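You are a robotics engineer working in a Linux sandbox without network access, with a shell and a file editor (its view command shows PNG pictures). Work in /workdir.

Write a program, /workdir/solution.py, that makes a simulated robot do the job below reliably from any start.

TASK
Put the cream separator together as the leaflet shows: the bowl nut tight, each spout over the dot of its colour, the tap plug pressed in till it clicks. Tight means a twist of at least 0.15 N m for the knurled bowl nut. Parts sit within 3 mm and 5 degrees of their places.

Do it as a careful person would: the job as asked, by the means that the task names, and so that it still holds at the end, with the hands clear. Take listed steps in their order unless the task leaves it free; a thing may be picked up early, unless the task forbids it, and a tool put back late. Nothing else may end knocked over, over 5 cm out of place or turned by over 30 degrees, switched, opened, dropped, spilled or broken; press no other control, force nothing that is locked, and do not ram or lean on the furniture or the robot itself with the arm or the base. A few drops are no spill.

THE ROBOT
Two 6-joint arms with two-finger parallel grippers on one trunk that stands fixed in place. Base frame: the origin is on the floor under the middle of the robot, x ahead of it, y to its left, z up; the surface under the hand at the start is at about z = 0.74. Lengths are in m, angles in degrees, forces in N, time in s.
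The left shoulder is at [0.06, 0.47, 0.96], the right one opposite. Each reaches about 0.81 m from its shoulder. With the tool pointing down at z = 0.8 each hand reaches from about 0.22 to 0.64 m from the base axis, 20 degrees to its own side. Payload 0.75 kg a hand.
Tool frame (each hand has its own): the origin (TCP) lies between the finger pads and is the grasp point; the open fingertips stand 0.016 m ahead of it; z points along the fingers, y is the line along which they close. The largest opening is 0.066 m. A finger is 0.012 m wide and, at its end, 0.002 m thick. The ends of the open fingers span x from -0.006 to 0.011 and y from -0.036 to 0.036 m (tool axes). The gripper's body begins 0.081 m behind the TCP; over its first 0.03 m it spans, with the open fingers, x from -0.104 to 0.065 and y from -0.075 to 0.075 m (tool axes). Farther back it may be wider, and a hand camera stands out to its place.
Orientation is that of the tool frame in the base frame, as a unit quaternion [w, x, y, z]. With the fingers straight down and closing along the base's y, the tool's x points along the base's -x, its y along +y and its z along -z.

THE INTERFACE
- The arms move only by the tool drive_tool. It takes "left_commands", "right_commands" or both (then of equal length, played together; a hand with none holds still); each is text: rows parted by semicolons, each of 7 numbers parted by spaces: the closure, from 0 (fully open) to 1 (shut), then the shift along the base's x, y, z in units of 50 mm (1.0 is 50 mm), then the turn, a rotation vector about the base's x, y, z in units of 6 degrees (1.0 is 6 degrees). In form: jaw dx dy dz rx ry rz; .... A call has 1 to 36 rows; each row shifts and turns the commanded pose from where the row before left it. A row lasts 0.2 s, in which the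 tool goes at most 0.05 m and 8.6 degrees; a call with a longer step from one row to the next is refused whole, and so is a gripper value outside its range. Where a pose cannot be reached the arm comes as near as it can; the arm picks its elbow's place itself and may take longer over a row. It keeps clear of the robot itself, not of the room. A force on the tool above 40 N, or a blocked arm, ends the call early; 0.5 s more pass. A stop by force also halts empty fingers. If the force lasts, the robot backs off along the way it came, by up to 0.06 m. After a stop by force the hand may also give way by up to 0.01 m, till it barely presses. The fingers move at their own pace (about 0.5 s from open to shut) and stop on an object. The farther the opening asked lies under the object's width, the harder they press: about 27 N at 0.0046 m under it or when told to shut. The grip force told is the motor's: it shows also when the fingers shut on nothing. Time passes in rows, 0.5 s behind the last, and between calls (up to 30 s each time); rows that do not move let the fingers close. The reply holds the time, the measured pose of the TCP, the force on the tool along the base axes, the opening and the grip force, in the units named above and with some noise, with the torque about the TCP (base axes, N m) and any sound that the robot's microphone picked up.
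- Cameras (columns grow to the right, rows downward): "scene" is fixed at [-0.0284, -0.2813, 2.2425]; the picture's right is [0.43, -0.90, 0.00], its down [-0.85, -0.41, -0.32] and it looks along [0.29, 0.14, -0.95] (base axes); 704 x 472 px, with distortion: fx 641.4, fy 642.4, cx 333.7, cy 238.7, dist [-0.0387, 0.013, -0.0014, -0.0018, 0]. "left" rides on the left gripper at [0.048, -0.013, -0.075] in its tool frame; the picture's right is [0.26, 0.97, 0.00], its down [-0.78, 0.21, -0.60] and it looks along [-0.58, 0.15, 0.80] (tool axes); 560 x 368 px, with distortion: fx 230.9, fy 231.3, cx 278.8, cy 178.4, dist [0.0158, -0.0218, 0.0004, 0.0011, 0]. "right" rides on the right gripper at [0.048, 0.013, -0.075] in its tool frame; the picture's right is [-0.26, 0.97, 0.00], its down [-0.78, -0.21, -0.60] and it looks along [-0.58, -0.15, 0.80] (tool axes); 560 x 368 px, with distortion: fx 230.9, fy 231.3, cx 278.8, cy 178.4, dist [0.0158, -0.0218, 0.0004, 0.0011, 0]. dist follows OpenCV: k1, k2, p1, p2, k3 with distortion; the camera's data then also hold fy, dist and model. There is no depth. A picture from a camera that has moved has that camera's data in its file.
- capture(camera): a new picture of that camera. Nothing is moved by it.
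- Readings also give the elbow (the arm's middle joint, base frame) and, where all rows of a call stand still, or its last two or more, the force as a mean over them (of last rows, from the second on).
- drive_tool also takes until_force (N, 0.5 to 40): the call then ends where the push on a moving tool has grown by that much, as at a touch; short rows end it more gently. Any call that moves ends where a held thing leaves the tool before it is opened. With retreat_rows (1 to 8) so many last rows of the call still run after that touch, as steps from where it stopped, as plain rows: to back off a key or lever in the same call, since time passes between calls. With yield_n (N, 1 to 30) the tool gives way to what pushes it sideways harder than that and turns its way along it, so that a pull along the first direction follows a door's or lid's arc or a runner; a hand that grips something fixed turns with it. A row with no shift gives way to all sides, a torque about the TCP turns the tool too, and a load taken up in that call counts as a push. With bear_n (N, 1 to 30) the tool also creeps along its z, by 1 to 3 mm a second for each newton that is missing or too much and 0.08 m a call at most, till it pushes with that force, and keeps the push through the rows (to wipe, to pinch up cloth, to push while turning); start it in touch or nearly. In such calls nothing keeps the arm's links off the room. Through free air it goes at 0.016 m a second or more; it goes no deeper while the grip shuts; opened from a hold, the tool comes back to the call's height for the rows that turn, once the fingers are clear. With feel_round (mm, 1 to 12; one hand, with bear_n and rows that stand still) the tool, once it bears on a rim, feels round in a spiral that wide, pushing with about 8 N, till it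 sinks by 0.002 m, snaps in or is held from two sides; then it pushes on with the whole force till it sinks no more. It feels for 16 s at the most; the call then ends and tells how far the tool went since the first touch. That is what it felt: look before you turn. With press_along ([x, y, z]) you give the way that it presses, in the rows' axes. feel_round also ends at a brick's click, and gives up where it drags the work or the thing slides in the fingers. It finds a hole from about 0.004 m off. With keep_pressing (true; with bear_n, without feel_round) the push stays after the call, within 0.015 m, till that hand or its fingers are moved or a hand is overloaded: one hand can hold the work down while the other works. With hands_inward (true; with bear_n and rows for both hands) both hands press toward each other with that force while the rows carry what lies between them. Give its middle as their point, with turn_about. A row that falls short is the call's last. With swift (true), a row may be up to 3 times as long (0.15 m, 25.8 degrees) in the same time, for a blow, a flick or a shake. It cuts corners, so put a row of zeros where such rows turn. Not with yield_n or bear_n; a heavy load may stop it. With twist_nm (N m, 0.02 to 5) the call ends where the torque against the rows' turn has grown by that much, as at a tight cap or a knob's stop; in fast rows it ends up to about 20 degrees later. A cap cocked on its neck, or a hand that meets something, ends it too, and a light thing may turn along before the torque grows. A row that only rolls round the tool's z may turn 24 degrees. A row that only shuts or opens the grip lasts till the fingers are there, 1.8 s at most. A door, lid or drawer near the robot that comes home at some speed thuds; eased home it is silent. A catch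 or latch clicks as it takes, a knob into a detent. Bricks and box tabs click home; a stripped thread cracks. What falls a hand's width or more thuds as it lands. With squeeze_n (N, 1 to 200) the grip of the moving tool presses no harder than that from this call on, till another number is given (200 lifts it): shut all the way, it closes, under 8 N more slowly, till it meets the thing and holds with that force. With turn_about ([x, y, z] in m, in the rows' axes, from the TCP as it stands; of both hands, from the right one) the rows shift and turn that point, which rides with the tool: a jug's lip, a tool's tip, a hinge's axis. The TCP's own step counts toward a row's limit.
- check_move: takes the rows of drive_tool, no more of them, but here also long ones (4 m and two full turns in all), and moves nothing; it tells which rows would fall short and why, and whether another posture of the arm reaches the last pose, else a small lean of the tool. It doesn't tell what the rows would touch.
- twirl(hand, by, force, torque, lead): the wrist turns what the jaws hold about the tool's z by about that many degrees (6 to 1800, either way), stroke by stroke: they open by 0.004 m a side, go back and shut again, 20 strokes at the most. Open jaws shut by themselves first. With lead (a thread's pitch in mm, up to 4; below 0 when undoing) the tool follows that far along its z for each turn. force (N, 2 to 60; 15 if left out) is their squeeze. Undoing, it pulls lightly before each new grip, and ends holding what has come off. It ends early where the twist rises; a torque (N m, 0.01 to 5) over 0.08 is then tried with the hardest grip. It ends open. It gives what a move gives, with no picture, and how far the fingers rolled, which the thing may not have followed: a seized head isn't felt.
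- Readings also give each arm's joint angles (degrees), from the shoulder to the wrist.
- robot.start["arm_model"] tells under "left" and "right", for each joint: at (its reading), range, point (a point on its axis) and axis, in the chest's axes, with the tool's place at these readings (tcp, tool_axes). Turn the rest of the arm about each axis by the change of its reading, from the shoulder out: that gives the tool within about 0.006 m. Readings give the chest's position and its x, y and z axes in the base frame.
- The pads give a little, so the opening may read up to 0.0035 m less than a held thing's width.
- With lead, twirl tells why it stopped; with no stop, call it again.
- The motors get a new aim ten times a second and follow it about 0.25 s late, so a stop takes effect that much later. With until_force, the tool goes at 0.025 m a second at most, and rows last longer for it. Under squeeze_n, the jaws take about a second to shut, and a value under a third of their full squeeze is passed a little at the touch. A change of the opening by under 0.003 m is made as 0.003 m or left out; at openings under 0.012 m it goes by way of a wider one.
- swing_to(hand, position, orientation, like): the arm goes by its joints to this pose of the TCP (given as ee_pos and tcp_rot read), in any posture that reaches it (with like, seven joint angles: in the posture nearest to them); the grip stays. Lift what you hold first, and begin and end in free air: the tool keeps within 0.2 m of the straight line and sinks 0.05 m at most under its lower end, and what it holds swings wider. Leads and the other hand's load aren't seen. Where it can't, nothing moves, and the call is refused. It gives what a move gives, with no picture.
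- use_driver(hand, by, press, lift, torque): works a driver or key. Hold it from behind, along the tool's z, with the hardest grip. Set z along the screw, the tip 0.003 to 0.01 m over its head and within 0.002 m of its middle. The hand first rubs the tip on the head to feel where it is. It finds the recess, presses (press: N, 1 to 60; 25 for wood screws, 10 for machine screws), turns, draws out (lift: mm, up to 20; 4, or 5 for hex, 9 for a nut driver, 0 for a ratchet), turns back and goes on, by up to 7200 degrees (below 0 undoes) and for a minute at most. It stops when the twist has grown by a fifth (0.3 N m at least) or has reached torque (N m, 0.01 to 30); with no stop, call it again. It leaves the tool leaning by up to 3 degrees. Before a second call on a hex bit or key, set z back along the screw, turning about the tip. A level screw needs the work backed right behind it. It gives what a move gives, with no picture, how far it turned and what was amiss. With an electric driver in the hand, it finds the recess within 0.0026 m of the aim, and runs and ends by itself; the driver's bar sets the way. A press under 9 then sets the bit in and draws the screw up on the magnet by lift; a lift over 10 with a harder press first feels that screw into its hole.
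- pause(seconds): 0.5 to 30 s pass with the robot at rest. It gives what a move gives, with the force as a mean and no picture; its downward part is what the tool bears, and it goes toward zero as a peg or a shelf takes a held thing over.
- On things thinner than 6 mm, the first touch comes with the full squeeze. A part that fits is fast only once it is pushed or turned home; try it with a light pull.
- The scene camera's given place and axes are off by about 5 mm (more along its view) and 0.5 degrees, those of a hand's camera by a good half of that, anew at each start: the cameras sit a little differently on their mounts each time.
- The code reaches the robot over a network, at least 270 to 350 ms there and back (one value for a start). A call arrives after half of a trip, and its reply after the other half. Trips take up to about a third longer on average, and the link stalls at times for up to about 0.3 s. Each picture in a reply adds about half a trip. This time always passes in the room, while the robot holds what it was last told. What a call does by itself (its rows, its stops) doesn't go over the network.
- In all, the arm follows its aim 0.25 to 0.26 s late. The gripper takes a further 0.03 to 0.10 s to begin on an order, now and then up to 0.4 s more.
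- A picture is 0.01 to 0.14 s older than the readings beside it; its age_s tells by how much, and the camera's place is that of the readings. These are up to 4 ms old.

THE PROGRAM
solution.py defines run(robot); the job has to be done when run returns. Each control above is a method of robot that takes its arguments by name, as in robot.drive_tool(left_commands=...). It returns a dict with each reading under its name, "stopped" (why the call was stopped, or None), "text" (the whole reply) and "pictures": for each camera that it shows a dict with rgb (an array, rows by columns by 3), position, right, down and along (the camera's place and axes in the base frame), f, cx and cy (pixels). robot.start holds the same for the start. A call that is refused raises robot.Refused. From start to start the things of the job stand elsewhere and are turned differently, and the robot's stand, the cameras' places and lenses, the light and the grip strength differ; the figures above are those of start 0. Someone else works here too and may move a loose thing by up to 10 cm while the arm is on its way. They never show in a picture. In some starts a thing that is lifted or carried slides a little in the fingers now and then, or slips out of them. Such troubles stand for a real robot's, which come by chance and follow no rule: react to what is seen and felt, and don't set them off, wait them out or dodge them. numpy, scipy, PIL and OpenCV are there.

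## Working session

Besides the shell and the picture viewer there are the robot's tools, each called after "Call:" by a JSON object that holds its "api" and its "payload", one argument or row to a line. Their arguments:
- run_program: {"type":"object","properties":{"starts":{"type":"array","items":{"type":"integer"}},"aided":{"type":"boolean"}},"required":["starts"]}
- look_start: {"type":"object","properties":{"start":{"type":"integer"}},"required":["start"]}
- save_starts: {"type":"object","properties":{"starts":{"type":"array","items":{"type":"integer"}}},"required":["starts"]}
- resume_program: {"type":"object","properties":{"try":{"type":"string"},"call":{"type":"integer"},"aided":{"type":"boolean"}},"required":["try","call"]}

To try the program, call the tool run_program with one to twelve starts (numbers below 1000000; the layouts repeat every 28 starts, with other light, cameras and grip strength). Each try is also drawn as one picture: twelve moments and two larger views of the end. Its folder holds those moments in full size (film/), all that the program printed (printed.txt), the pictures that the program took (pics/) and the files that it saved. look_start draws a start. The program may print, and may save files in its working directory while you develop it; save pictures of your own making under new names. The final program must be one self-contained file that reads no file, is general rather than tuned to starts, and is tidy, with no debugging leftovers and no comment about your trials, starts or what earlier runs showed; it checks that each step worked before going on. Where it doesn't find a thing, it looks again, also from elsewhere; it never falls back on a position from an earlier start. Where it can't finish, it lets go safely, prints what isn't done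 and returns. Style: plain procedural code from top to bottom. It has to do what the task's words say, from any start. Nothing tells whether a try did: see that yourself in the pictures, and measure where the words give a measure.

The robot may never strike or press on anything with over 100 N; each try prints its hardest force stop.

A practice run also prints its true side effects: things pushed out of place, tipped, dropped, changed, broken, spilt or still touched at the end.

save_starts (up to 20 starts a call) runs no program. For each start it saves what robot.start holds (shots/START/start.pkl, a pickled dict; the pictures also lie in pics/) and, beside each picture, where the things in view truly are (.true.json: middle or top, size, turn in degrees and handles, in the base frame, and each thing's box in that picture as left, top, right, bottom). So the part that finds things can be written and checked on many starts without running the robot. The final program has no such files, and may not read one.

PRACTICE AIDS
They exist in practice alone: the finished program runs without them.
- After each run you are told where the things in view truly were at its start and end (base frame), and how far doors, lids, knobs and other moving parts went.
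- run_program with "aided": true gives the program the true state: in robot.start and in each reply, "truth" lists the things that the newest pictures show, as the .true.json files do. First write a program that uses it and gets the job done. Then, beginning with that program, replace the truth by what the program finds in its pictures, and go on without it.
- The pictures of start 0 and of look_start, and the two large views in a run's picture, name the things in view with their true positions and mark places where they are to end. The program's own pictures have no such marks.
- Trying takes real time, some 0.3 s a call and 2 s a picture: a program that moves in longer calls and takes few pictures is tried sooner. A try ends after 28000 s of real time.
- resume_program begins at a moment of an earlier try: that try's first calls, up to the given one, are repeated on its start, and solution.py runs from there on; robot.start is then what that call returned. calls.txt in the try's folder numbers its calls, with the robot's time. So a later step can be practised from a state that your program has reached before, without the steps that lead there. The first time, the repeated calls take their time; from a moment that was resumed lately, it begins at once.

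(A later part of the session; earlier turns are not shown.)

```bash
cd /workdir; cat src/g_room.py src/h_plan.py
```

```text
# ---------------------------------------------------------------- keeping clear

FIELD = 60

# Balls that fill a finger (x, distance from the pad, z, radius) and the rest of the hand (x, y, z, radius), in mm.
FINGER_BALLS = np.array([[1, 1, 14, 1.5], [7, 1.5, 15, 1.5], [-3, 3, 3, 3.5], [8, 4, 3, 4.5], [-9, 7, -12, 6.5], [9, 9, -12, 8.5],
                         [-15, 10, -27, 9], [13, 14, -27, 12], [-21, 15, -43, 14], [17, 18, -43, 16], [-10, 18, -60, 19], [10, 18, -60, 19]]) * MM
HAND_BALLS = np.array([[x, y, -79, 21] for x in (-10, 10) for y in range(-60, 61, 24)] + [[36, 0, -84, 16], [54, -13, -79, 16], [54, 13, -79, 16],
                      [-78, 0, -114, 38], [-42, 0, -118, 26], [0, 0, -115, 38], [0, 0, -155, 38], [0, 0, -200, 45]]) * MM
FOREARM_BALLS = np.array([[0, 0, -behind, 46] for behind in range(0, 281, 40)]) * MM


def fixtures():
    """What stands up round the spindle: the stand's fittings, the leaflet, the jug and the wall."""
    if not known('stand'):
        return []
    stand = pose_of('stand')
    jug, wall = ((290, 430), (-560, -400), (0, 190)), ((440, 600), (-900, 900), (0, 900))
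    return [box(stand, *ranges) for ranges in FITTINGS + [jug, wall]] + STATE['leaflet']


def furniture():
    """The fixtures with the robot's deck, the stand's plate and the rack."""
    plate = [box(pose_of('stand'), *PLATE)] if known('stand') else []
    return fixtures() + plate + STATE['rack'] + [box(frame(), (-300, 190), (-620, 620), (0, 835))]


def distance_field(outline):
    """Distances from a solid of revolution on a 1 mm grid of radius and height."""
    corners = np.rint(np.r_[[[-0.002, outline[0, 1]]], outline, [[-0.002, outline[-1, 1]]]] / MM + [0, FIELD]).astype(np.int32)
    outside = np.ones(corners.max(0)[::-1] + FIELD, np.uint8)
    cv2.fillPoly(outside, [corners], 0)
    return (cv2.distanceTransform(outside, cv2.DIST_L2, 5) - cv2.distanceTransform(1 - outside, cv2.DIST_L2, 5)) * MM


FIELDS = {kind: [distance_field(solid['outline']) for solid in solids] for kind, solids in SHAPES.items()}


def gaps(poses, balls, skip=()):
    """For each pose of a set of balls, the least room between them and anything round about."""
    poses = np.asarray(poses)
    points = balls[:, :3] @ poses[:, :3, :3].transpose(0, 2, 1) + poses[:, None, :3, 3]
    low, high = points.min((0, 1)), points.max((0, 1))
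    room = points[..., 2] - TABLE
    for back, half in furniture():
        beyond = np.abs(carry(back, points)) - half
        room = np.minimum(room, np.linalg.norm(np.maximum(beyond, 0), axis=-1) + np.minimum(beyond.max(-1), 0))
    for name, thing in THINGS.items():
        T = pose_of(name)
        far = np.linalg.norm(T[:3, 3] - np.clip(T[:3, 3], low, high)) > REACH[thing['kind']] + FIELD * MM
        if name in skip or thing['lost'] or thing['parent'] in ARMS or far:
            continue
        for solid, field in zip(SHAPES[thing['kind']], FIELDS[thing['kind']]):
            x, y, z = np.moveaxis(carry(invert(T @ solid['place']), points) / MM, -1, 0)
            rows = np.clip(z + FIELD + 0.5, 0, field.shape[0] - 1).astype(int)
            columns = np.minimum(np.hypot(x, y) + 0.5, field.shape[1] - 1).astype(int)
            distance = field[rows, columns]
            room = np.minimum(room, np.where(distance < (FIELD - 3) * MM, distance, 1))
    return (room - balls[:, 3]).min(1)


def apart(poses, balls, other_poses, other_balls):
    """The least room between two sets of balls, for each pair of their poses."""
    mine = np.concatenate([carry(T, balls[:, :3]) for T in poses])
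    room = [(cdist(mine, carry(T, other_balls[:, :3])) - other_balls[:, 3]).min(1) for T in other_poses]
    return (np.reshape(room, (len(other_poses), len(poses), -1)) - balls[:, 3]).min(2).T


def forearm_pose(hand, q):
    """A frame at the wrist whose z runs along the forearm, away from the elbow."""
    return frame(linkage(hand, q)[2][3], about_z(q[0]) @ about_y(q[1] + q[2]))


def arm_parts(hand, joints):
    return ([tool_pose(hand, q) for q in joints], moving_balls(hand)), ([forearm_pose(hand, q) for q in joints], FOREARM_BALLS)


def arm_room(hand, joints):
    """The least room round the hand, its load and the forearm at each posture."""
    return np.min([gaps(*part) for part in arm_parts(hand, joints)], axis=0)


def arms_apart(hand, joints, other_joints):
    """The least room between one arm at each posture and the other at any of its postures."""
    pairs = itertools.product(arm_parts(hand, joints), arm_parts(other_hand(hand), other_joints))
    return np.min([apart(*mine, *theirs) for mine, theirs in pairs], axis=(0, 2))


def other_hand(hand):
    return 'left' if hand == 'right' else 'right'


def hand_balls(width):
    fingers = FINGER_BALLS + [0, width / 2, 0, 0]
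    return np.r_[fingers, fingers * [1, -1, 1, 1], HAND_BALLS]


def thing_balls(kind, T):
    """Points all over a thing's surface."""
    angles, rings = np.arange(12) * np.pi / 6, []
    for solid in SHAPES[kind]:
        outline = np.r_[solid['outline'][:1] * [0.1, 1], solid['outline']]
        for a, b in zip(outline, outline[1:]):
            for r, z in np.linspace(a, b, int(np.hypot(*(b - a)) / 0.02) + 2)[1:]:
                rings.append(carry(T @ solid['place'], np.c_[r * np.cos(angles), r * np.sin(angles), np.full(12, z)]))
    return np.pad(np.concatenate(rings), ((0, 0), (0, 1)))


def held_by(hand):
    return next((name for name, thing in THINGS.items() if thing['parent'] == hand), None)


def moving_balls(hand):
    """The hand with what it holds."""
    name, balls = held_by(hand), hand_balls(max(ARMS[hand]['width'], OPENING * (1 - ARMS[hand]['jaw'])))
    return balls if name is None else np.r_[balls, thing_balls(THINGS[name]['kind'], THINGS[name]['T'])]


def note_rack():
    """The board, pegs and bars that the discs and the ring lie on stay obstacles when those are gone."""
    names = [name for name in DISCS + ['top disc', 'ring'] if not THINGS[name]['lost']]
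    places = np.array([pose_of(name)[:3, 3] * [1, 1, 0] + TABLE * UP for name in names])
    steps = (places[:, None] - places)[..., :2].reshape(-1, 2) @ [1, 1j]
    yaw = np.angle((steps[np.abs(np.abs(steps) - 0.09) < 0.015] ** 4).sum()) / 4
    STATE['rack'] = []
    for name, place in zip(names, places):
        place = frame(place, about_z(yaw))
        uprights = [((-20, -14), (-38, 38), (0, 18)), ((14, 20), (-38, 38), (0, 18))] if name == 'ring' else [((-8, 8), (-8, 8), (0, 46))]
        STATE['rack'] += [box(place, *ranges) for ranges in uprights + [((-46, 46), (-46, 46), (0, 8))]]


# ---------------------------------------------------------------- going places

def within_limits(q):
    return q is not None and (q > JOINT_LOW).all() and (q < JOINT_HIGH).all()


def eased(count):
    """Parts of a way for so many rows, with a soft start and a softer end."""
    speeds = np.minimum(np.minimum(np.arange(1, count + 1) / 2, np.arange(count, 0, -1) / 3), 1)
    return np.cumsum(speeds) / speeds.sum()


def line(hand, T, pace=0.012, start=None):
    """Joint readings along the straight way to a pose, as far as it can be reached."""
    start = tool_pose(hand) if start is None else start
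    step = difference(T, start)
    length = max(np.linalg.norm(step[:3]), 0.2 * np.linalg.norm(step[3:]))
    path = []
    for part in eased(int(length / pace) + (3 if length > pace else 1)):
        q = readings_for(hand, nudged(start, part * step))
        if q is None or q[2] < JOINT_LOW[2] - 6 * DEG or np.abs(q - (path or [ARMS[hand]['q']])[-1]).max() > 40 * DEG:
            break
        path.append(q)
    return path


def move(hand, path, **options):
    demand(path, 'the arm cannot reach there')
    reply = follow(hand, path, **options)
    demand(not reply['stopped'], reply['stopped'])


def glide(hand, T, pace=0.012):
    move(hand, line(hand, T, pace))


def settle(hand, T, point, sideways, upward):
    """Corrects the hand till a point of it is that near its place, and returns what is still amiss."""
    for attempt in range(7):
        amiss = carry(T, point) - carry(tool_pose(hand), point)
        level = abs(amiss[2]) < upward * (1 + attempt / 6)
        if attempt == 6 or level and np.linalg.norm(amiss[:2]) < sideways * (1 + attempt / 6):
            return amiss
        glide(hand, shifted(T, -amiss[2] * UP) if level else T)


def arch(hand, end):
    """The joints' way to a posture, as high as the things on it call for, and how much room it lacks at worst."""
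    start, t, best = ARMS[hand]['q'], np.linspace(0, 1, 41)[:, None], None
    for lift in np.array([0, 5, 10, 16, 24, 34, 46, 60]) * DEG:
        path = start + (end - start) * t * t * (3 - 2 * t) - 3 * t * (1 - t) * [0, lift, 0, 0, 0, 0]
        gone = distances_along(hand, path)
        room = np.minimum(arm_room(hand, path), arms_apart(hand, path, [ARMS[other_hand(hand)]['q']]))
        wanted = np.minimum(np.minimum(room[0] + 0.25 * gone, room[-1] + 0.25 * (gone[-1] - gone)) - 4 * MM, 25 * MM)
        if best is None or (wanted - room).max() < best[1] and path[:, 1].min() > JOINT_LOW[1]:
            best = path, (wanted - room).max()
        if best[1] <= 0:
            break
    return best


def distances_along(hand, path):
    places = np.array([forward(hand, q)[:3, 3] for q in path])
    return np.r_[0, np.cumsum(np.linalg.norm(np.diff(places, axis=0), axis=1))]


def travel(hand, T):
    """Goes to a pose by the joints. Where no arch is clear, the hand first rises or draws back."""
    end = readings_for(hand, T)
    demand(end is not None, 'the arm cannot reach there')
    path, lacking = arch(hand, end)
    for away in (0.05 * UP, 0.04 * UP - 0.05 * tool_pose(hand)[:3, 2]):
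        if lacking > 8 * MM:
            way = line(hand, shifted(tool_pose(hand), away))
            if way and arm_room(hand, way).min() > min(arm_room(hand, [ARMS[hand]['q']])[0] - 2 * MM, 15 * MM):
                move(hand, way)
                path, lacking = arch(hand, end)
    record('travel', hand, lacking, 0)  #dbg
    demand(lacking < 20 * MM, 'there is no clear way')
    steps = np.maximum(np.diff(distances_along(hand, path)) / 0.03, np.abs(np.diff(path, axis=0)).max(1) / (5 * DEG))
    effort = np.r_[0, np.cumsum(steps + 1e-6)]
    parts = eased(int(effort[-1]) + 3) * effort[-1]
    move(hand, list(np.array([np.interp(parts, effort, joint) for joint in path.T]).T))


def set_jaw(hand, width, **options):
    arm = ARMS[hand]
    arm['jaw'] = float(np.clip(1 - width / OPENING, 0, 1))
    return send(hand, [arm['aim']] * 2, **options)


def relax(hand):
    """Takes the motors' aims back to where the joints are, so that the hand no longer presses."""
    arm = ARMS[hand]
    arm['way'] = np.zeros(6)
    return send(hand, [arm['q'] + lead(hand, arm['q'], arm['way'])] * 2)


def press(hand, q, point, force, shift):
    """From the posture q, pushes down on a point with so many newtons and moves it sideways by a shift."""
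    arm, J = ARMS[hand], jacobian(hand, q, point)
    torques = J[:3].T @ (-force * UP)
    bent = q + torques / STIFFNESS + np.linalg.solve(J, np.r_[shift, 0, 0, 0])
    way, arm['way'] = np.sign(torques) * (np.abs(torques) > 0.03 * force), np.zeros(6)
    full = bent + lead(hand, q, way)
    return send(hand, [(arm['aim'] + full) / 2, full, full, full, bent + lead(hand, q, arm['way'])])


def park(hand):
    home = frame([0.36, 0.45 * SIDE[hand], 1.03], leaning(0, 10 * DEG))
    if np.linalg.norm(tool_pose(hand)[:3, 3] - home[:3, 3]) > 0.08:
        travel(hand, home)


def make_way(hand, poses):
    """Takes the other arm back if it stands near these poses or the way to the first of them."""
    joints = [q for q in (readings_for(hand, T) for T in poses) if q is not None]
    other = other_hand(hand)
    if joints and arms_apart(hand, joints + list(arch(hand, joints[0])[0][10:]), [ARMS[other]['q']]).min() < 0.022:
        park(other)


# ---------------------------------------------------------------- choosing grips

# Where a part is held (radius, height) and how far along the pads; the opening to come with, to hold and to let go, in mm;
# and how far the fingers may lean from the part's axis, in degrees. A part's later grips are makeshifts.
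Grip = collections.namedtuple('Grip', 'radius height along opening width release tilts', defaults=[range(0, 66, 5)])
DISC_GRIPS = [Grip(0, 1.5, 10, 66, 59, 66), Grip(0, 1.5, 14.5, 66, 59, 66, range(0, 26, 5))]
GRIPS = {'base': [Grip(0, 52, 4, 46, 15.6, 30)], 'ring': [Grip(32.4, 6.5, 11.5, 17, 5.3, 12.8)],
         'disc': DISC_GRIPS, 'top disc': DISC_GRIPS, 'hood': [Grip(0, 62, 10, 58, 32.4, 46)], 'nut': [Grip(0, 8, 11, 52, 28.4, 42)],
         'blue spout': [Grip(48.9, 54, 11, 26, 6.2, 28)], 'yellow spout': [Grip(48.9, 33, 6, 26, 6.2, 28)],
         'chamber': [Grip(48.9, 37, 6, 26, 6.2, 28)], 'float': [Grip(0, 21, 10, 34, 13.8, 26, range(0, 41, 5)), Grip(0, 21, 10, 34, 13.8, 26, (45, 50, 55))],
         'tank': [Grip(78.1, 69, 4, 24, 3.8, 26)],
         'plug': [Grip(0, 73, 9, 40, 23.4, 37, range(30, 151, 10)), Grip(0, 43, 12, 36, 10.1, 24, range(50, 151, 10)),
                  Grip(0, 16, 13, 36, 15.2, 27, range(40, 151, 10))]}
PAD_X = 3.3 * MM
TURNS = [frame(R=about_z(angle)) for angle in np.arange(0, 360, 15) * DEG]


def pad_point(grip):
    return np.array([PAD_X, 0, grip.along * MM])


def grip_pose(grip, tilt, side=1):
    """The tool's pose in a part's frame."""
    R = leaning(0, tilt * DEG)
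    return frame(np.array([0, side * grip.radius, grip.height]) * MM - R @ pad_point(grip), R)


def backed(T, distance):
    return shifted(T, -distance * T[:3, 2])


def posture_cost(q):
    if not within_limits(q):
        return np.inf
    stretch = (0.29 / np.sin((q[2] - ELBOW_BEND) / 2)) ** 2
    q = q / DEG
    return stretch + (max(35 - q[4], 0) / 20) ** 2 + (q[3] / 130) ** 4 + (q[5] / 150) ** 4 + (q[4] / 125) ** 8


def visit_costs(hand, skip, poses, rise, width):
    """How awkward it is to come to each pose along the fingers and to go up from it."""
    costs, stops, forearms = np.zeros(len(poses)), [], []
    for index, T in enumerate(poses):
        joints = []
        for stop in (T, backed(T, 0.05), shifted(T, rise * UP)):
            if costs[index] < np.inf:
                joints.append(readings_for(hand, stop) if T[2, 2] < 0.2 else None)
                costs[index] = max(costs[index], posture_cost(joints[-1]))
        if costs[index] < np.inf:
            stops += [T, backed(T, 0.02), backed(T, 0.05), shifted(T, rise / 2 * UP), shifted(T, rise * UP)]
            forearms.append(forearm_pose(hand, joints[0]))
    if stops:
        room = gaps(stops, hand_balls(width), skip).reshape(len(forearms), -1).min(1)
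        room = np.minimum(room, gaps(forearms, FOREARM_BALLS, skip) - 10 * MM)
        costs[costs < np.inf] += np.where(room > -2 * MM, 2 * np.exp(-np.maximum(room, -0.01) / (4 * MM)), np.inf)
    return costs


def all_holds(kind):
    """Every way of holding a part, each with the tool's poses all round the part's axis."""
    holds = []
    for (rank, grip), hand in itertools.product(enumerate(GRIPS[kind]), SIDE):
        for tilt, sign, side in itertools.product(grip.tilts, (1, -1), (1, -1) if grip.radius else (1,)):
            extra = 1.5 * rank + (0 if kind == 'plug' else ((sign * tilt - 25) / 35) ** 2)
            holds.append({'hand': hand, 'grip': grip, 'poses': [way @ grip_pose(grip, sign * tilt, side) for way in TURNS],
                          'costs': np.full(len(TURNS), extra), 'cost': extra})
            holds[-1]['tilt'] = sign * tilt  #dbg
    return holds


def with_costs(name, hold, role, poses, costs):
    """Adds a visit to a hold. A round part can be picked and placed from different sides, a spout cannot."""
    if name not in DOTS:
        return dict(hold, cost=hold['cost'] + costs.min(), **{role: poses[costs.argmin()]})
    costs = hold['costs'] + costs
    return dict(hold, costs=costs, cost=costs.min(), pick=poses[costs.argmin()], place=poses[costs.argmin()])


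def picking(name, holds, start, limit=np.inf):
    """Those holds that can take a part from a pose. The plug's shaft swings round between the shutting jaws."""
    able = []
    for hold in (hold for hold in holds if hold['cost'] < limit):
        grip = hold['grip']
        skews = np.array([0, -20, 20, -40, 40, -55, 55] if name == 'plug' and grip.height < 60 else [0])
        swings = [frame(grip.height * MM * UP, turn(skew * DEG * start[2, :3])) @ frame(-grip.height * MM * UP) for skew in skews]
        poses = [swing @ T for swing in swings for T in hold['poses']]
        costs = visit_costs(hold['hand'], [] if len(skews) > 1 else [name], [start @ T for T in poses],
                            0.005 if name == 'plug' else 0.05, grip.opening * MM)
        able.append(with_costs(name, hold, 'pick', poses, costs + np.repeat(skews / 35, len(TURNS)) ** 2))
    return sorted((hold for hold in able if hold['cost'] < limit), key=lambda hold: hold['cost'])


def placing(name, holds, goal, rise, limit=np.inf):
    """Those holds that can bring a part down to a goal from so high, the best first."""
    able = [with_costs(name, hold, 'place', hold['poses'],
                       visit_costs(hold['hand'], [name], [goal @ T for T in hold['poses']], rise, hold['grip'].release * MM))
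            for hold in holds if hold['cost'] < limit]
    return sorted((hold for hold in able if hold['cost'] < limit), key=lambda hold: hold['cost'])
```

```bash
cd /workdir; cat src/j_watch.py src/k_handle.py
```

```text
# ---------------------------------------------------------------- watching the machine

# What a part goes onto; how high over the table its foot is when it is home, when it clears the machine,
# when it begins to fit and when it is let go; and how far off centre it may then be. All in mm.
Seat = collections.namedtuple('Seat', 'onto home clear entry release slack')
SEATS = {'base': Seat('stand', 88, 126, 112, 89, 2.5), 'ring': Seat('base', 92.8, 187, 99, 97, 1.2),
         **{name: Seat('base', 98 + 4 * index, 187, 151, 110 + 4 * index, 3) for index, name in enumerate(DISCS)},
         'top disc': Seat('base', 122, 187, 151, 130, 3), 'hood': Seat('base', 97.8, 187, 128, 99, 2.5),
         'nut': Seat('base', 173, 189, 175, 172.5, 1.2), 'blue spout': Seat('stand', 89, 190, 97, 90.5, 2.5),
         'yellow spout': Seat('blue spout', 139, 190, 147, 140.5, 2.5), 'chamber': Seat('yellow spout', 173, 194, 181, 174.5, 2.5),
         'float': Seat('chamber', 184, 230, 190, 187, 1.8), 'tank': Seat('chamber', 211, 234, 219, 212.5, 2.5),
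         'plug': Seat('tank', 223, 305, 237, 229, 2.5)}


def seat_of(name, height=None):
    """A part's pose when it is home, or straight above that."""
    stand, seat = pose_of('stand'), SEATS[name]
    place = np.r_[pose_of(seat.onto)[:2, 3], stand[2, 3] + (seat.home if height is None else height) * MM]
    return frame(place, stand[:3, :3] @ about_z(np.arctan2(DOTS[name][1], DOTS[name][0]) if name in DOTS else 0))


def misfit(name):
    """How far a part is from home: sideways and upward in mm, tilted and turned in degrees."""
    T = invert(seat_of(name)) @ pose_of(name)
    turned = np.arctan2(T[1, 0], T[0, 0]) if name in DOTS else 0
    return np.array([np.hypot(*T[:2, 3]) / MM, T[2, 3] / MM, np.arccos(min(T[2, 2], 1)) / DEG, turned / DEG])


def mounted(name):
    return known(name) and THINGS[name]['parent'] == 'stand'


def tower():
    """The stand and those parts on it that may still show."""
    parts = [name for name in SEATS if mounted(name)]
    cups = [name for name in parts if SEATS[name].onto not in ('stand', 'base') or name in DOTS]
    return ['stand'] + (cups if len(cups) > 1 else [name for name in parts if name == 'base' or name in parts[-2:]])


def shown_edges(view, name, T):
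    """The edge points of a thing at the pose T that a view would show, in the thing's own frame."""
    seen = invert(camera_pose(view)) @ T
    points = visible_edges(view, THINGS[name]['kind'], seen, 8.0)[0]
    return points[uncovered(view, name, carry(seen, points))]


def pipe_merit(view, name):
    points = shown_edges(view, name, pose_of(name))
    return np.log((np.hypot(points[:, 0], points[:, 1]) > 0.08).sum() + 2) + 0.5 * np.log(len(points) + 5)


def seat_merit(view, name):
    """How much a view shows of a part's seat, of the machine below it and of the spouts' pipes."""
    below = sum(len(shown_edges(view, part, pose_of(part))) for part in tower() if part != name)
    pipes = sum(pipe_merit(view, spout) for spout in DOTS if mounted(spout))
    return np.log(len(shown_edges(view, name, seat_of(name))) + 5) + 0.6 * np.log(below + 20) + 0.2 * pipes


def take_post(hand, middle, size, merit, busy=()):
    """Sends a hand where its view of a place has most merit, clear of the other hand and its poses of work."""
    other = other_hand(hand)
    busy_joints = [ARMS[other]['q']] + [q for q in (readings_for(other, T) for T in busy) if q is not None]
    ahead = np.arctan2(*(middle - shoulder(hand))[1::-1])
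    target = carry(camera_mount(hand), (0.17 + size) * np.array([0, -0.24, 0.97]))
    posts = [tool_pose(hand)] if ARMS[hand]['jaw'] == 0 else []
    stays, ARMS[hand]['jaw'], choices = len(posts), 0.0, []
    for azimuth, tilt in itertools.product(np.array([0, -25, 25, -55, 55]) * DEG, np.array([42, 26, 10]) * DEG):
        R = leaning(ahead + azimuth, tilt)
        posts.append(frame(middle - R @ target, R))
    for index, T in enumerate(posts):
        q = readings_for(hand, T)
        if posture_cost(q) < np.inf and arm_room(hand, [q])[0] > 0.02 and arms_apart(hand, [q], busy_joints)[0] > 0.026:
            view = blank_view(hand, q)
            view['other_hand'] = (busy[0] if busy else tool_pose(other)), view['other_hand'][1]
            choices.append((merit(view) - 0.15 * posture_cost(q) + 0.35 * (index < stays), index))
    for _, index in sorted(choices, reverse=True):
        if index < stays:
            return
        if arch(hand, readings_for(hand, posts[index]))[1] < 6 * MM:
            note('post', hand, index, len(choices))  #dbg
            return travel(hand, posts[index])
    note('no post', hand)  #dbg
    park(hand)


def face_seat(hand, name, busy=()):
    size = max(footprint(name)[1], footprint(SEATS[name].onto)[1])
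    take_post(hand, seat_of(name)[:3, 3] + 0.02 * UP, size, lambda view: seat_merit(view, name), busy)


def loosen(name, spread, pivot=None):
    """Allows for a thing having shifted by so much, and turned about a point, since it was last seen."""
    thing = THINGS[name]
    steps = np.eye(6) if pivot is None else step_twists(np.eye(3), pivot - thing['T'][:3, 3])
    STATE['P'][np.ix_(thing['slot'], thing['slot'])] += steps * np.square(spread) @ steps.T


def hunt(view, name, pivot, least=0.4):
    """Fits a thing that may have shifted and tipped about a point by more than a single fit would find."""
    thing, start = THINGS[name], THINGS[name]['T']
    loosen(name, np.r_[np.full(3, 3 * MM), np.full(3, 2.5 * DEG)], pivot)
    best = -np.inf, start
    for tip in [(0, 0)] + [(a * size, b * size) for size in (5, 11) for a, b in ((0, 1), (0, -1), (1, 0), (-1, 0))]:
        thing['T'] = frame(pivot, turn(np.r_[tip, 0] * DEG)) @ frame(-pivot) @ start
        fit = fit_pose(view, name)
        if fit is not None and fit['shown'] > 0.2:
            best = max(best, (fit['quality'] - 0.006 * np.hypot(*tip), thing['T']), key=lambda trial: trial[0])
    thing['T'] = best[1] if best[0] > least else start
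    return track(view, name, least)


def view_machine(hand, skip=None):
    """Takes a picture and measures in it what shows of the machine."""
    view = photograph(hand)
    fits = [track(view, name) for name in tower() if name != skip]
    view['fits'] = [f and round(float(f['quality']), 2) for f in fits]  #dbg
    return view


def watch(hand, name):
    """Measures a part against the machine in one picture."""
    before = misfit(name)  #dbg
    view = view_machine(hand, name)
    fit = track(view, name, 0.4)
    note('watch', hand[0], name, fit and fit['quality'], view['fits'], before, misfit(name))  #dbg
    return fit


# ---------------------------------------------------------------- taking and setting down

def adopt(name, parent):
    believe(name, invert(pose_of(parent)) @ pose_of(name), np.zeros(6), parent)


def holds(hand, grip):
    return 0.3 * grip.width < ARMS[hand]['width'] / MM < grip.width + 3


def sight(hand, name):
    """Measures how the part lies in the hand, and what shows of the machine behind it."""
    thing, view = THINGS[name], photograph(hand)
    pad = pad_point(thing['grip'])
    before = thing['T']  #dbg
    demand(holds(hand, thing['grip']), 'it has slipped out')
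    loosen(name, np.r_[np.full(3, 0.7 * MM), np.full(3, 1 * DEG)], pad)
    fit = fit_pose(view, name)
    if fit is not None and fit['quality'] > 0.9 * thing['clarity'] and fit['surprise'] < 20:
        fit = accept(view, name, fit, 0.35)
    else:
        fit = hunt(view, name, pad, 0.35)
    demand(fit, 'it does not show in the hand')
    thing['clarity'] = fit['quality']
    fits = [track(view, other) for other in tower()]
    note('sight', name, fit['quality'], 'moved', difference(thing['T'], before) / np.repeat([MM, DEG], 3), [f and round(float(f['quality']), 2) for f in fits], 'w', ARMS[hand]['width'] / MM)  #dbg


def missing():
    return [name for name in SEATS if name in THINGS and THINGS[name]['lost']]


def look_at(hand, name):
    """Measures a part that is about to be gripped, or finds it gone."""
    view = photograph(hand)
    track_neighbours(view, name)
    loosen(name, loose_spread(THINGS[name]['kind'], 2, name == 'plug'))
    before = pose_of(name)  #dbg
    fit = track(view, name)
    note('take look', name, fit and fit['quality'], difference(pose_of(name), before) / np.repeat([MM, DEG], 3))  #dbg
    THINGS[name]['lost'] = not fit
    demand(not missing(), 'a part is no longer where it was')


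def draw_out(hand, rise):
    """Moves what the hand holds sideways, where something overhangs it."""
    T, balls, best = shifted(tool_pose(hand), 6 * MM * UP), moving_balls(hand), (-np.inf, None)
    for slide in [np.zeros(3)] + [size * way[:3, 0] for size in (0.03, 0.06) for way in TURNS[::2]]:
        parts = np.linspace(0.2, 1, 5)[:, None]
        poses = [shifted(T, shift) for shift in np.r_[parts * slide, slide + parts * rise * UP]]
        if all(within_limits(readings_for(hand, pose)) for pose in poses):
            merit = np.minimum(gaps(poses, balls), 4 * MM).sum() - 0.08 * np.linalg.norm(slide)
            best = max(best, (merit, slide), key=lambda choice: choice[0])
    if np.any(best[1]):
        note('draw out', best[1] / MM)  #dbg
        glide(hand, T, 0.006)
        glide(hand, shifted(T, best[1]), 0.006)


def take(name, plan):
    """Looks at a part from near by, grips it and lifts it."""
    hand, grip, thing = plan['hand'], plan['grip'], THINGS[name]
    pad, T = pad_point(grip), pose_of(name) @ plan['pick']
    rise = (SEATS[name].clear - SEATS[name].home) * MM if mounted(name) else 0.05
    ARMS[hand]['jaw'] = 1 - grip.opening * MM / OPENING
    make_way(hand, [backed(T, 0.055), T, shifted(T, rise * UP)])
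    travel(hand, backed(T, 0.055))
    look_at(hand, name)
    glide(hand, backed(pose_of(name) @ plan['pick'], 0.025))
    look_at(hand, name)
    T = pose_of(name) @ plan['pick']
    settle(hand, backed(T, 0.025), pad, 2.5 * MM, 4 * MM)
    glide(hand, T, 0.008)
    settle(hand, T, pad, 1.3 * MM, 1.3 * MM)
    amiss = carry(T, pad) - carry(tool_pose(hand), pad)  #dbg
    set_jaw(hand, 0)
    note('closed', amiss / MM, 'after', (carry(T, pad) - carry(tool_pose(hand), pad)) / MM, 'width', ARMS[hand]['width'] / MM, ARMS[hand]['squeeze'])  #dbg
    thing.update(grip=grip, clarity=np.inf, origin=thing['origin'] if mounted(name) else pose_of(name))
    adopt(name, hand)
    demand(holds(hand, grip), 'the grip missed it')
    gripped = carry(plan['pick'], pad)
    place = carry(thing['T'], gripped) * [1, 0, 1]
    if name == 'plug':
        axis = thing['T'][:3, 2]
        swing = np.cross(axis, [0, -np.sign(axis[1]), 0])
        thing['T'][:3, :3] = turn(swing / (np.linalg.norm(swing) + 1e-9) * np.arcsin(abs(axis[1]))) @ thing['T'][:3, :3]
    thing['T'][:3, 3] = place - thing['T'][:3, :3] @ gripped
    if name == 'plug':
        draw_out(hand, rise)
    glide(hand, shifted(tool_pose(hand), rise * UP), 0.01)


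def tool_for(name, goal, place):
    """The tool's pose that brings the held part to a goal, about as planned."""
    in_hand = THINGS[name]['T']
    M = place[:3, :3] @ in_hand[:3, :3]
    yaw = 0 if name in DOTS else np.arctan2(M[1, 0] - M[0, 1], M[0, 0] + M[1, 1])
    return goal @ frame(R=about_z(yaw)) @ invert(in_hand)


def sink(hand, T):
    """Goes down slowly to a pose, making up for any sideways error first."""
    level = shifted(T, (tool_pose(hand)[2, 3] - T[2, 3]) * UP)
    move(hand, line(hand, level)[-1:] + line(hand, T, 0.004, level), free=False)


def way_off(T, grip):
    return shifted(T, 0.045 * UP) if grip.radius else backed(T, 0.05)


def let_go(name, parent):
    hand, grip = THINGS[name]['parent'], THINGS[name]['grip']
    adopt(name, parent)
    set_jaw(hand, grip.release * MM)
    glide(hand, way_off(tool_pose(hand), grip), 0.01)


def put(name, plan):
    """Brings the held part over the machine and lowers it. Where it meets an edge, it goes up and is aimed afresh."""
    hand, grip, seat = plan['hand'], plan['grip'], SEATS[name]
    watcher = other_hand(hand)
    over = lambda height: tool_for(name, seat_of(name, height), plan['place'])
    sight(hand, name)
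    make_way(hand, [over(seat.clear + 6)])
    travel(hand, over(seat.clear + 6))
    sight(hand, name)
    face_seat(watcher, name, [over(height) for height in np.linspace(seat.release, seat.clear, 5)] + [way_off(over(seat.release), grip)])
    watch(watcher, name)
    if seat.clear - seat.entry > 25:
        glide(hand, over(seat.clear))
    first = max(seat.entry - 4, seat.release)
    for attempt in range(10):
        glide(hand, over(seat.entry + 4), 0.008)
        if attempt % 3 == 0:
            sight(hand, name)
        watch(watcher, name)
        for height in np.linspace(first, seat.release, int(np.ceil((first - seat.release) / 12)) + 1):
            sink(hand, over(height))
            note('down to', height - seat.home, difference(pose_of(name), seat_of(name))[:3] / MM, STATE['reply'][hand + '_contact_force'])  #dbg
            if misfit(name)[1] + seat.home > height + 2.5:
                break
        demand(holds(hand, grip), 'it has slipped out')
        loosen(name, np.r_[np.full(3, 0.4 * MM), np.full(3, 0.7 * DEG)], pad_point(grip))
        watch(watcher, name)
        off, above, tilt, turned = misfit(name)
        if above + seat.home < seat.release + 3 and off < seat.slack and tilt < 3 and abs(turned) < 2 + attempt:
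            return
    raise RuntimeError('it does not go in')


def press_plug(hand):
    """Presses the held plug straight down, harder by steps, till it clicks."""
    q, head, shift = ARMS[hand]['q'], carry(pose_of('plug'), 0.074 * UP), np.zeros(3)
    for force in range(4, 41, 4):
        if 'snap' in STATE['heard'] or 'click' in STATE['heard']:
            return relax(hand)
        reply = press(hand, q, head, force, shift)
        astray = (carry(pose_of('plug'), 0.074 * UP) - head) * [1, 1, 0]
        shift -= astray
        note('press', force, misfit('plug'), astray / MM, reply[hand + '_contact_force'], reply['stopped'], STATE['heard'])  #dbg
        demand(not reply['stopped'], reply['stopped'])
    raise RuntimeError('it does not click')


def set_down(name, goal, place):
    """Sets the held part down on the table."""
    hand = THINGS[name]['parent']
    over = lambda height: tool_for(name, shifted(goal, height * UP), place)
    make_way(hand, [over(0.05), over(0)])
    travel(hand, over(0.05))
    track_neighbours(photograph(hand))
    glide(hand, over(8 * MM))
    sink(hand, over(0))
    relax(hand)
    let_go(name, None)
    believe(name, goal, loose_spread(THINGS[name]['kind'], 3))


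def put_back(name):
    """Takes the held part up and back to where it came from."""
    thing = THINGS[name]
    hand, off = thing['parent'], pose_of(name)[:3, 3] - seat_of(name, SEATS[name].clear + 6)[:3, 3]
    if np.hypot(*off[:2]) < 0.03 and off[2] < 0:
        glide(hand, shifted(tool_pose(hand), -off[2] * UP), 0.008)
    places = [way @ invert(thing['T']) for way in (TURNS[:1] if name in DOTS else TURNS)]
    costs = visit_costs(hand, [name], [thing['origin'] @ place for place in places], 0.05, thing['grip'].release * MM)
    set_down(name, thing['origin'], places[costs.argmin()])


def foreseen(name, plan, *arguments):
    """Makes a plan for a part as things will stand when all that goes before it is home."""
    earlier = list(SEATS)[:list(SEATS).index(name)]
    waiting = {other: THINGS[other]['T'] for other in earlier if known(other) and not mounted(other)}
    for other in waiting:
        THINGS[other]['T'] = seat_of(other)
    holds = plan(name, *arguments)
    for other, T in waiting.items():
        THINGS[other]['T'] = T
    return holds


def homing(name):
    """The holds that can bring a part home."""
    seat = SEATS[name]
    return placing(name, all_holds(THINGS[name]['kind']), seat_of(name, seat.release), (seat.clear - seat.release) * MM)


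def free_spots(name):
    """Empty places on the table, first those that both hands reach best."""
    spots = table_grid(0.02).reshape(-1, 3)
    spots = spots[(np.abs(spots - pose_of('stand')[:3, 3] - [0.03, 0, 0]) < [0.19, 0.4, 1]).all(1)]
    radius = 0.055 if name == 'plug' else 0.125 if name in DOTS else footprint(name)[1] + 0.02
    angles = np.arange(16) * np.pi / 8
    probes = np.concatenate([np.c_[r * np.cos(angles), r * np.sin(angles), np.full(16, z), np.zeros(16)]
                             for r in (0.1 * radius, 0.55 * radius, radius) for z in (0.006, 0.03, 0.06)])
    spots = spots[gaps([frame(spot) for spot in spots], probes, [name]) > 5.5 * MM]
    chosen = []
    for spot in sorted(spots, key=lambda spot: max(np.linalg.norm(spot - shoulder(hand)) for hand in SIDE)):
        if all(np.linalg.norm(spot - other) > 0.055 for other in chosen):
            chosen.append(spot)
    return chosen


def plan_relay(name, homeward, limit):
    """A move to a place on the table from which a part goes home more easily, if there is one."""
    kind, best = THINGS[name]['kind'], None
    goals = [THINGS[name]['origin']] if kind in RACK_LEVEL and 'origin' in THINGS[name] else []
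    for spot, yaw in itertools.product(free_spots(name), np.arange(6) * np.pi / 3 if name == 'plug' or name in DOTS else [0]):
        goals.append(lying_plug(spot, yaw) if name == 'plug' else frame(spot, about_z(yaw)))
    picks = picking(name, all_holds(kind), pose_of(name))
    for goal in goals if picks else ():
        onward = foreseen(name, picking, homeward, goal, limit - picks[0]['cost'] / 2 - 0.5)
        moves = onward and placing(name, picks, goal, 0.05, 2 * (limit - onward[0]['cost']))
        if moves:
            best, limit = dict(moves[0], goal=goal), onward[0]['cost'] + moves[0]['cost'] / 2
            best['onward'] = onward[0]['cost'], onward[0]['hand'][0], onward[0]['tilt']  #dbg
    return best


def bring_within_reach(name):
    """Moves a part to another place on the table if it is hard to bring home from where it lies."""
    homeward = foreseen(name, homing)
    direct = min((hold['cost'] for hold in foreseen(name, picking, homeward, pose_of(name))), default=np.inf)
    plan = homeward and direct > homeward[0]['cost'] + 4 and plan_relay(name, homeward, direct - 1)
    if plan:
        note('relay', name, plan['hand'], plan['tilt'], plan['grip'].height, plan['cost'], plan['onward'], plan['goal'][:3, 3] / MM)  #dbg
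        take(name, plan)
        THINGS[name]['origin'] = plan['goal']
        sight(plan['hand'], name)
        set_down(name, plan['goal'], plan['place'])
```

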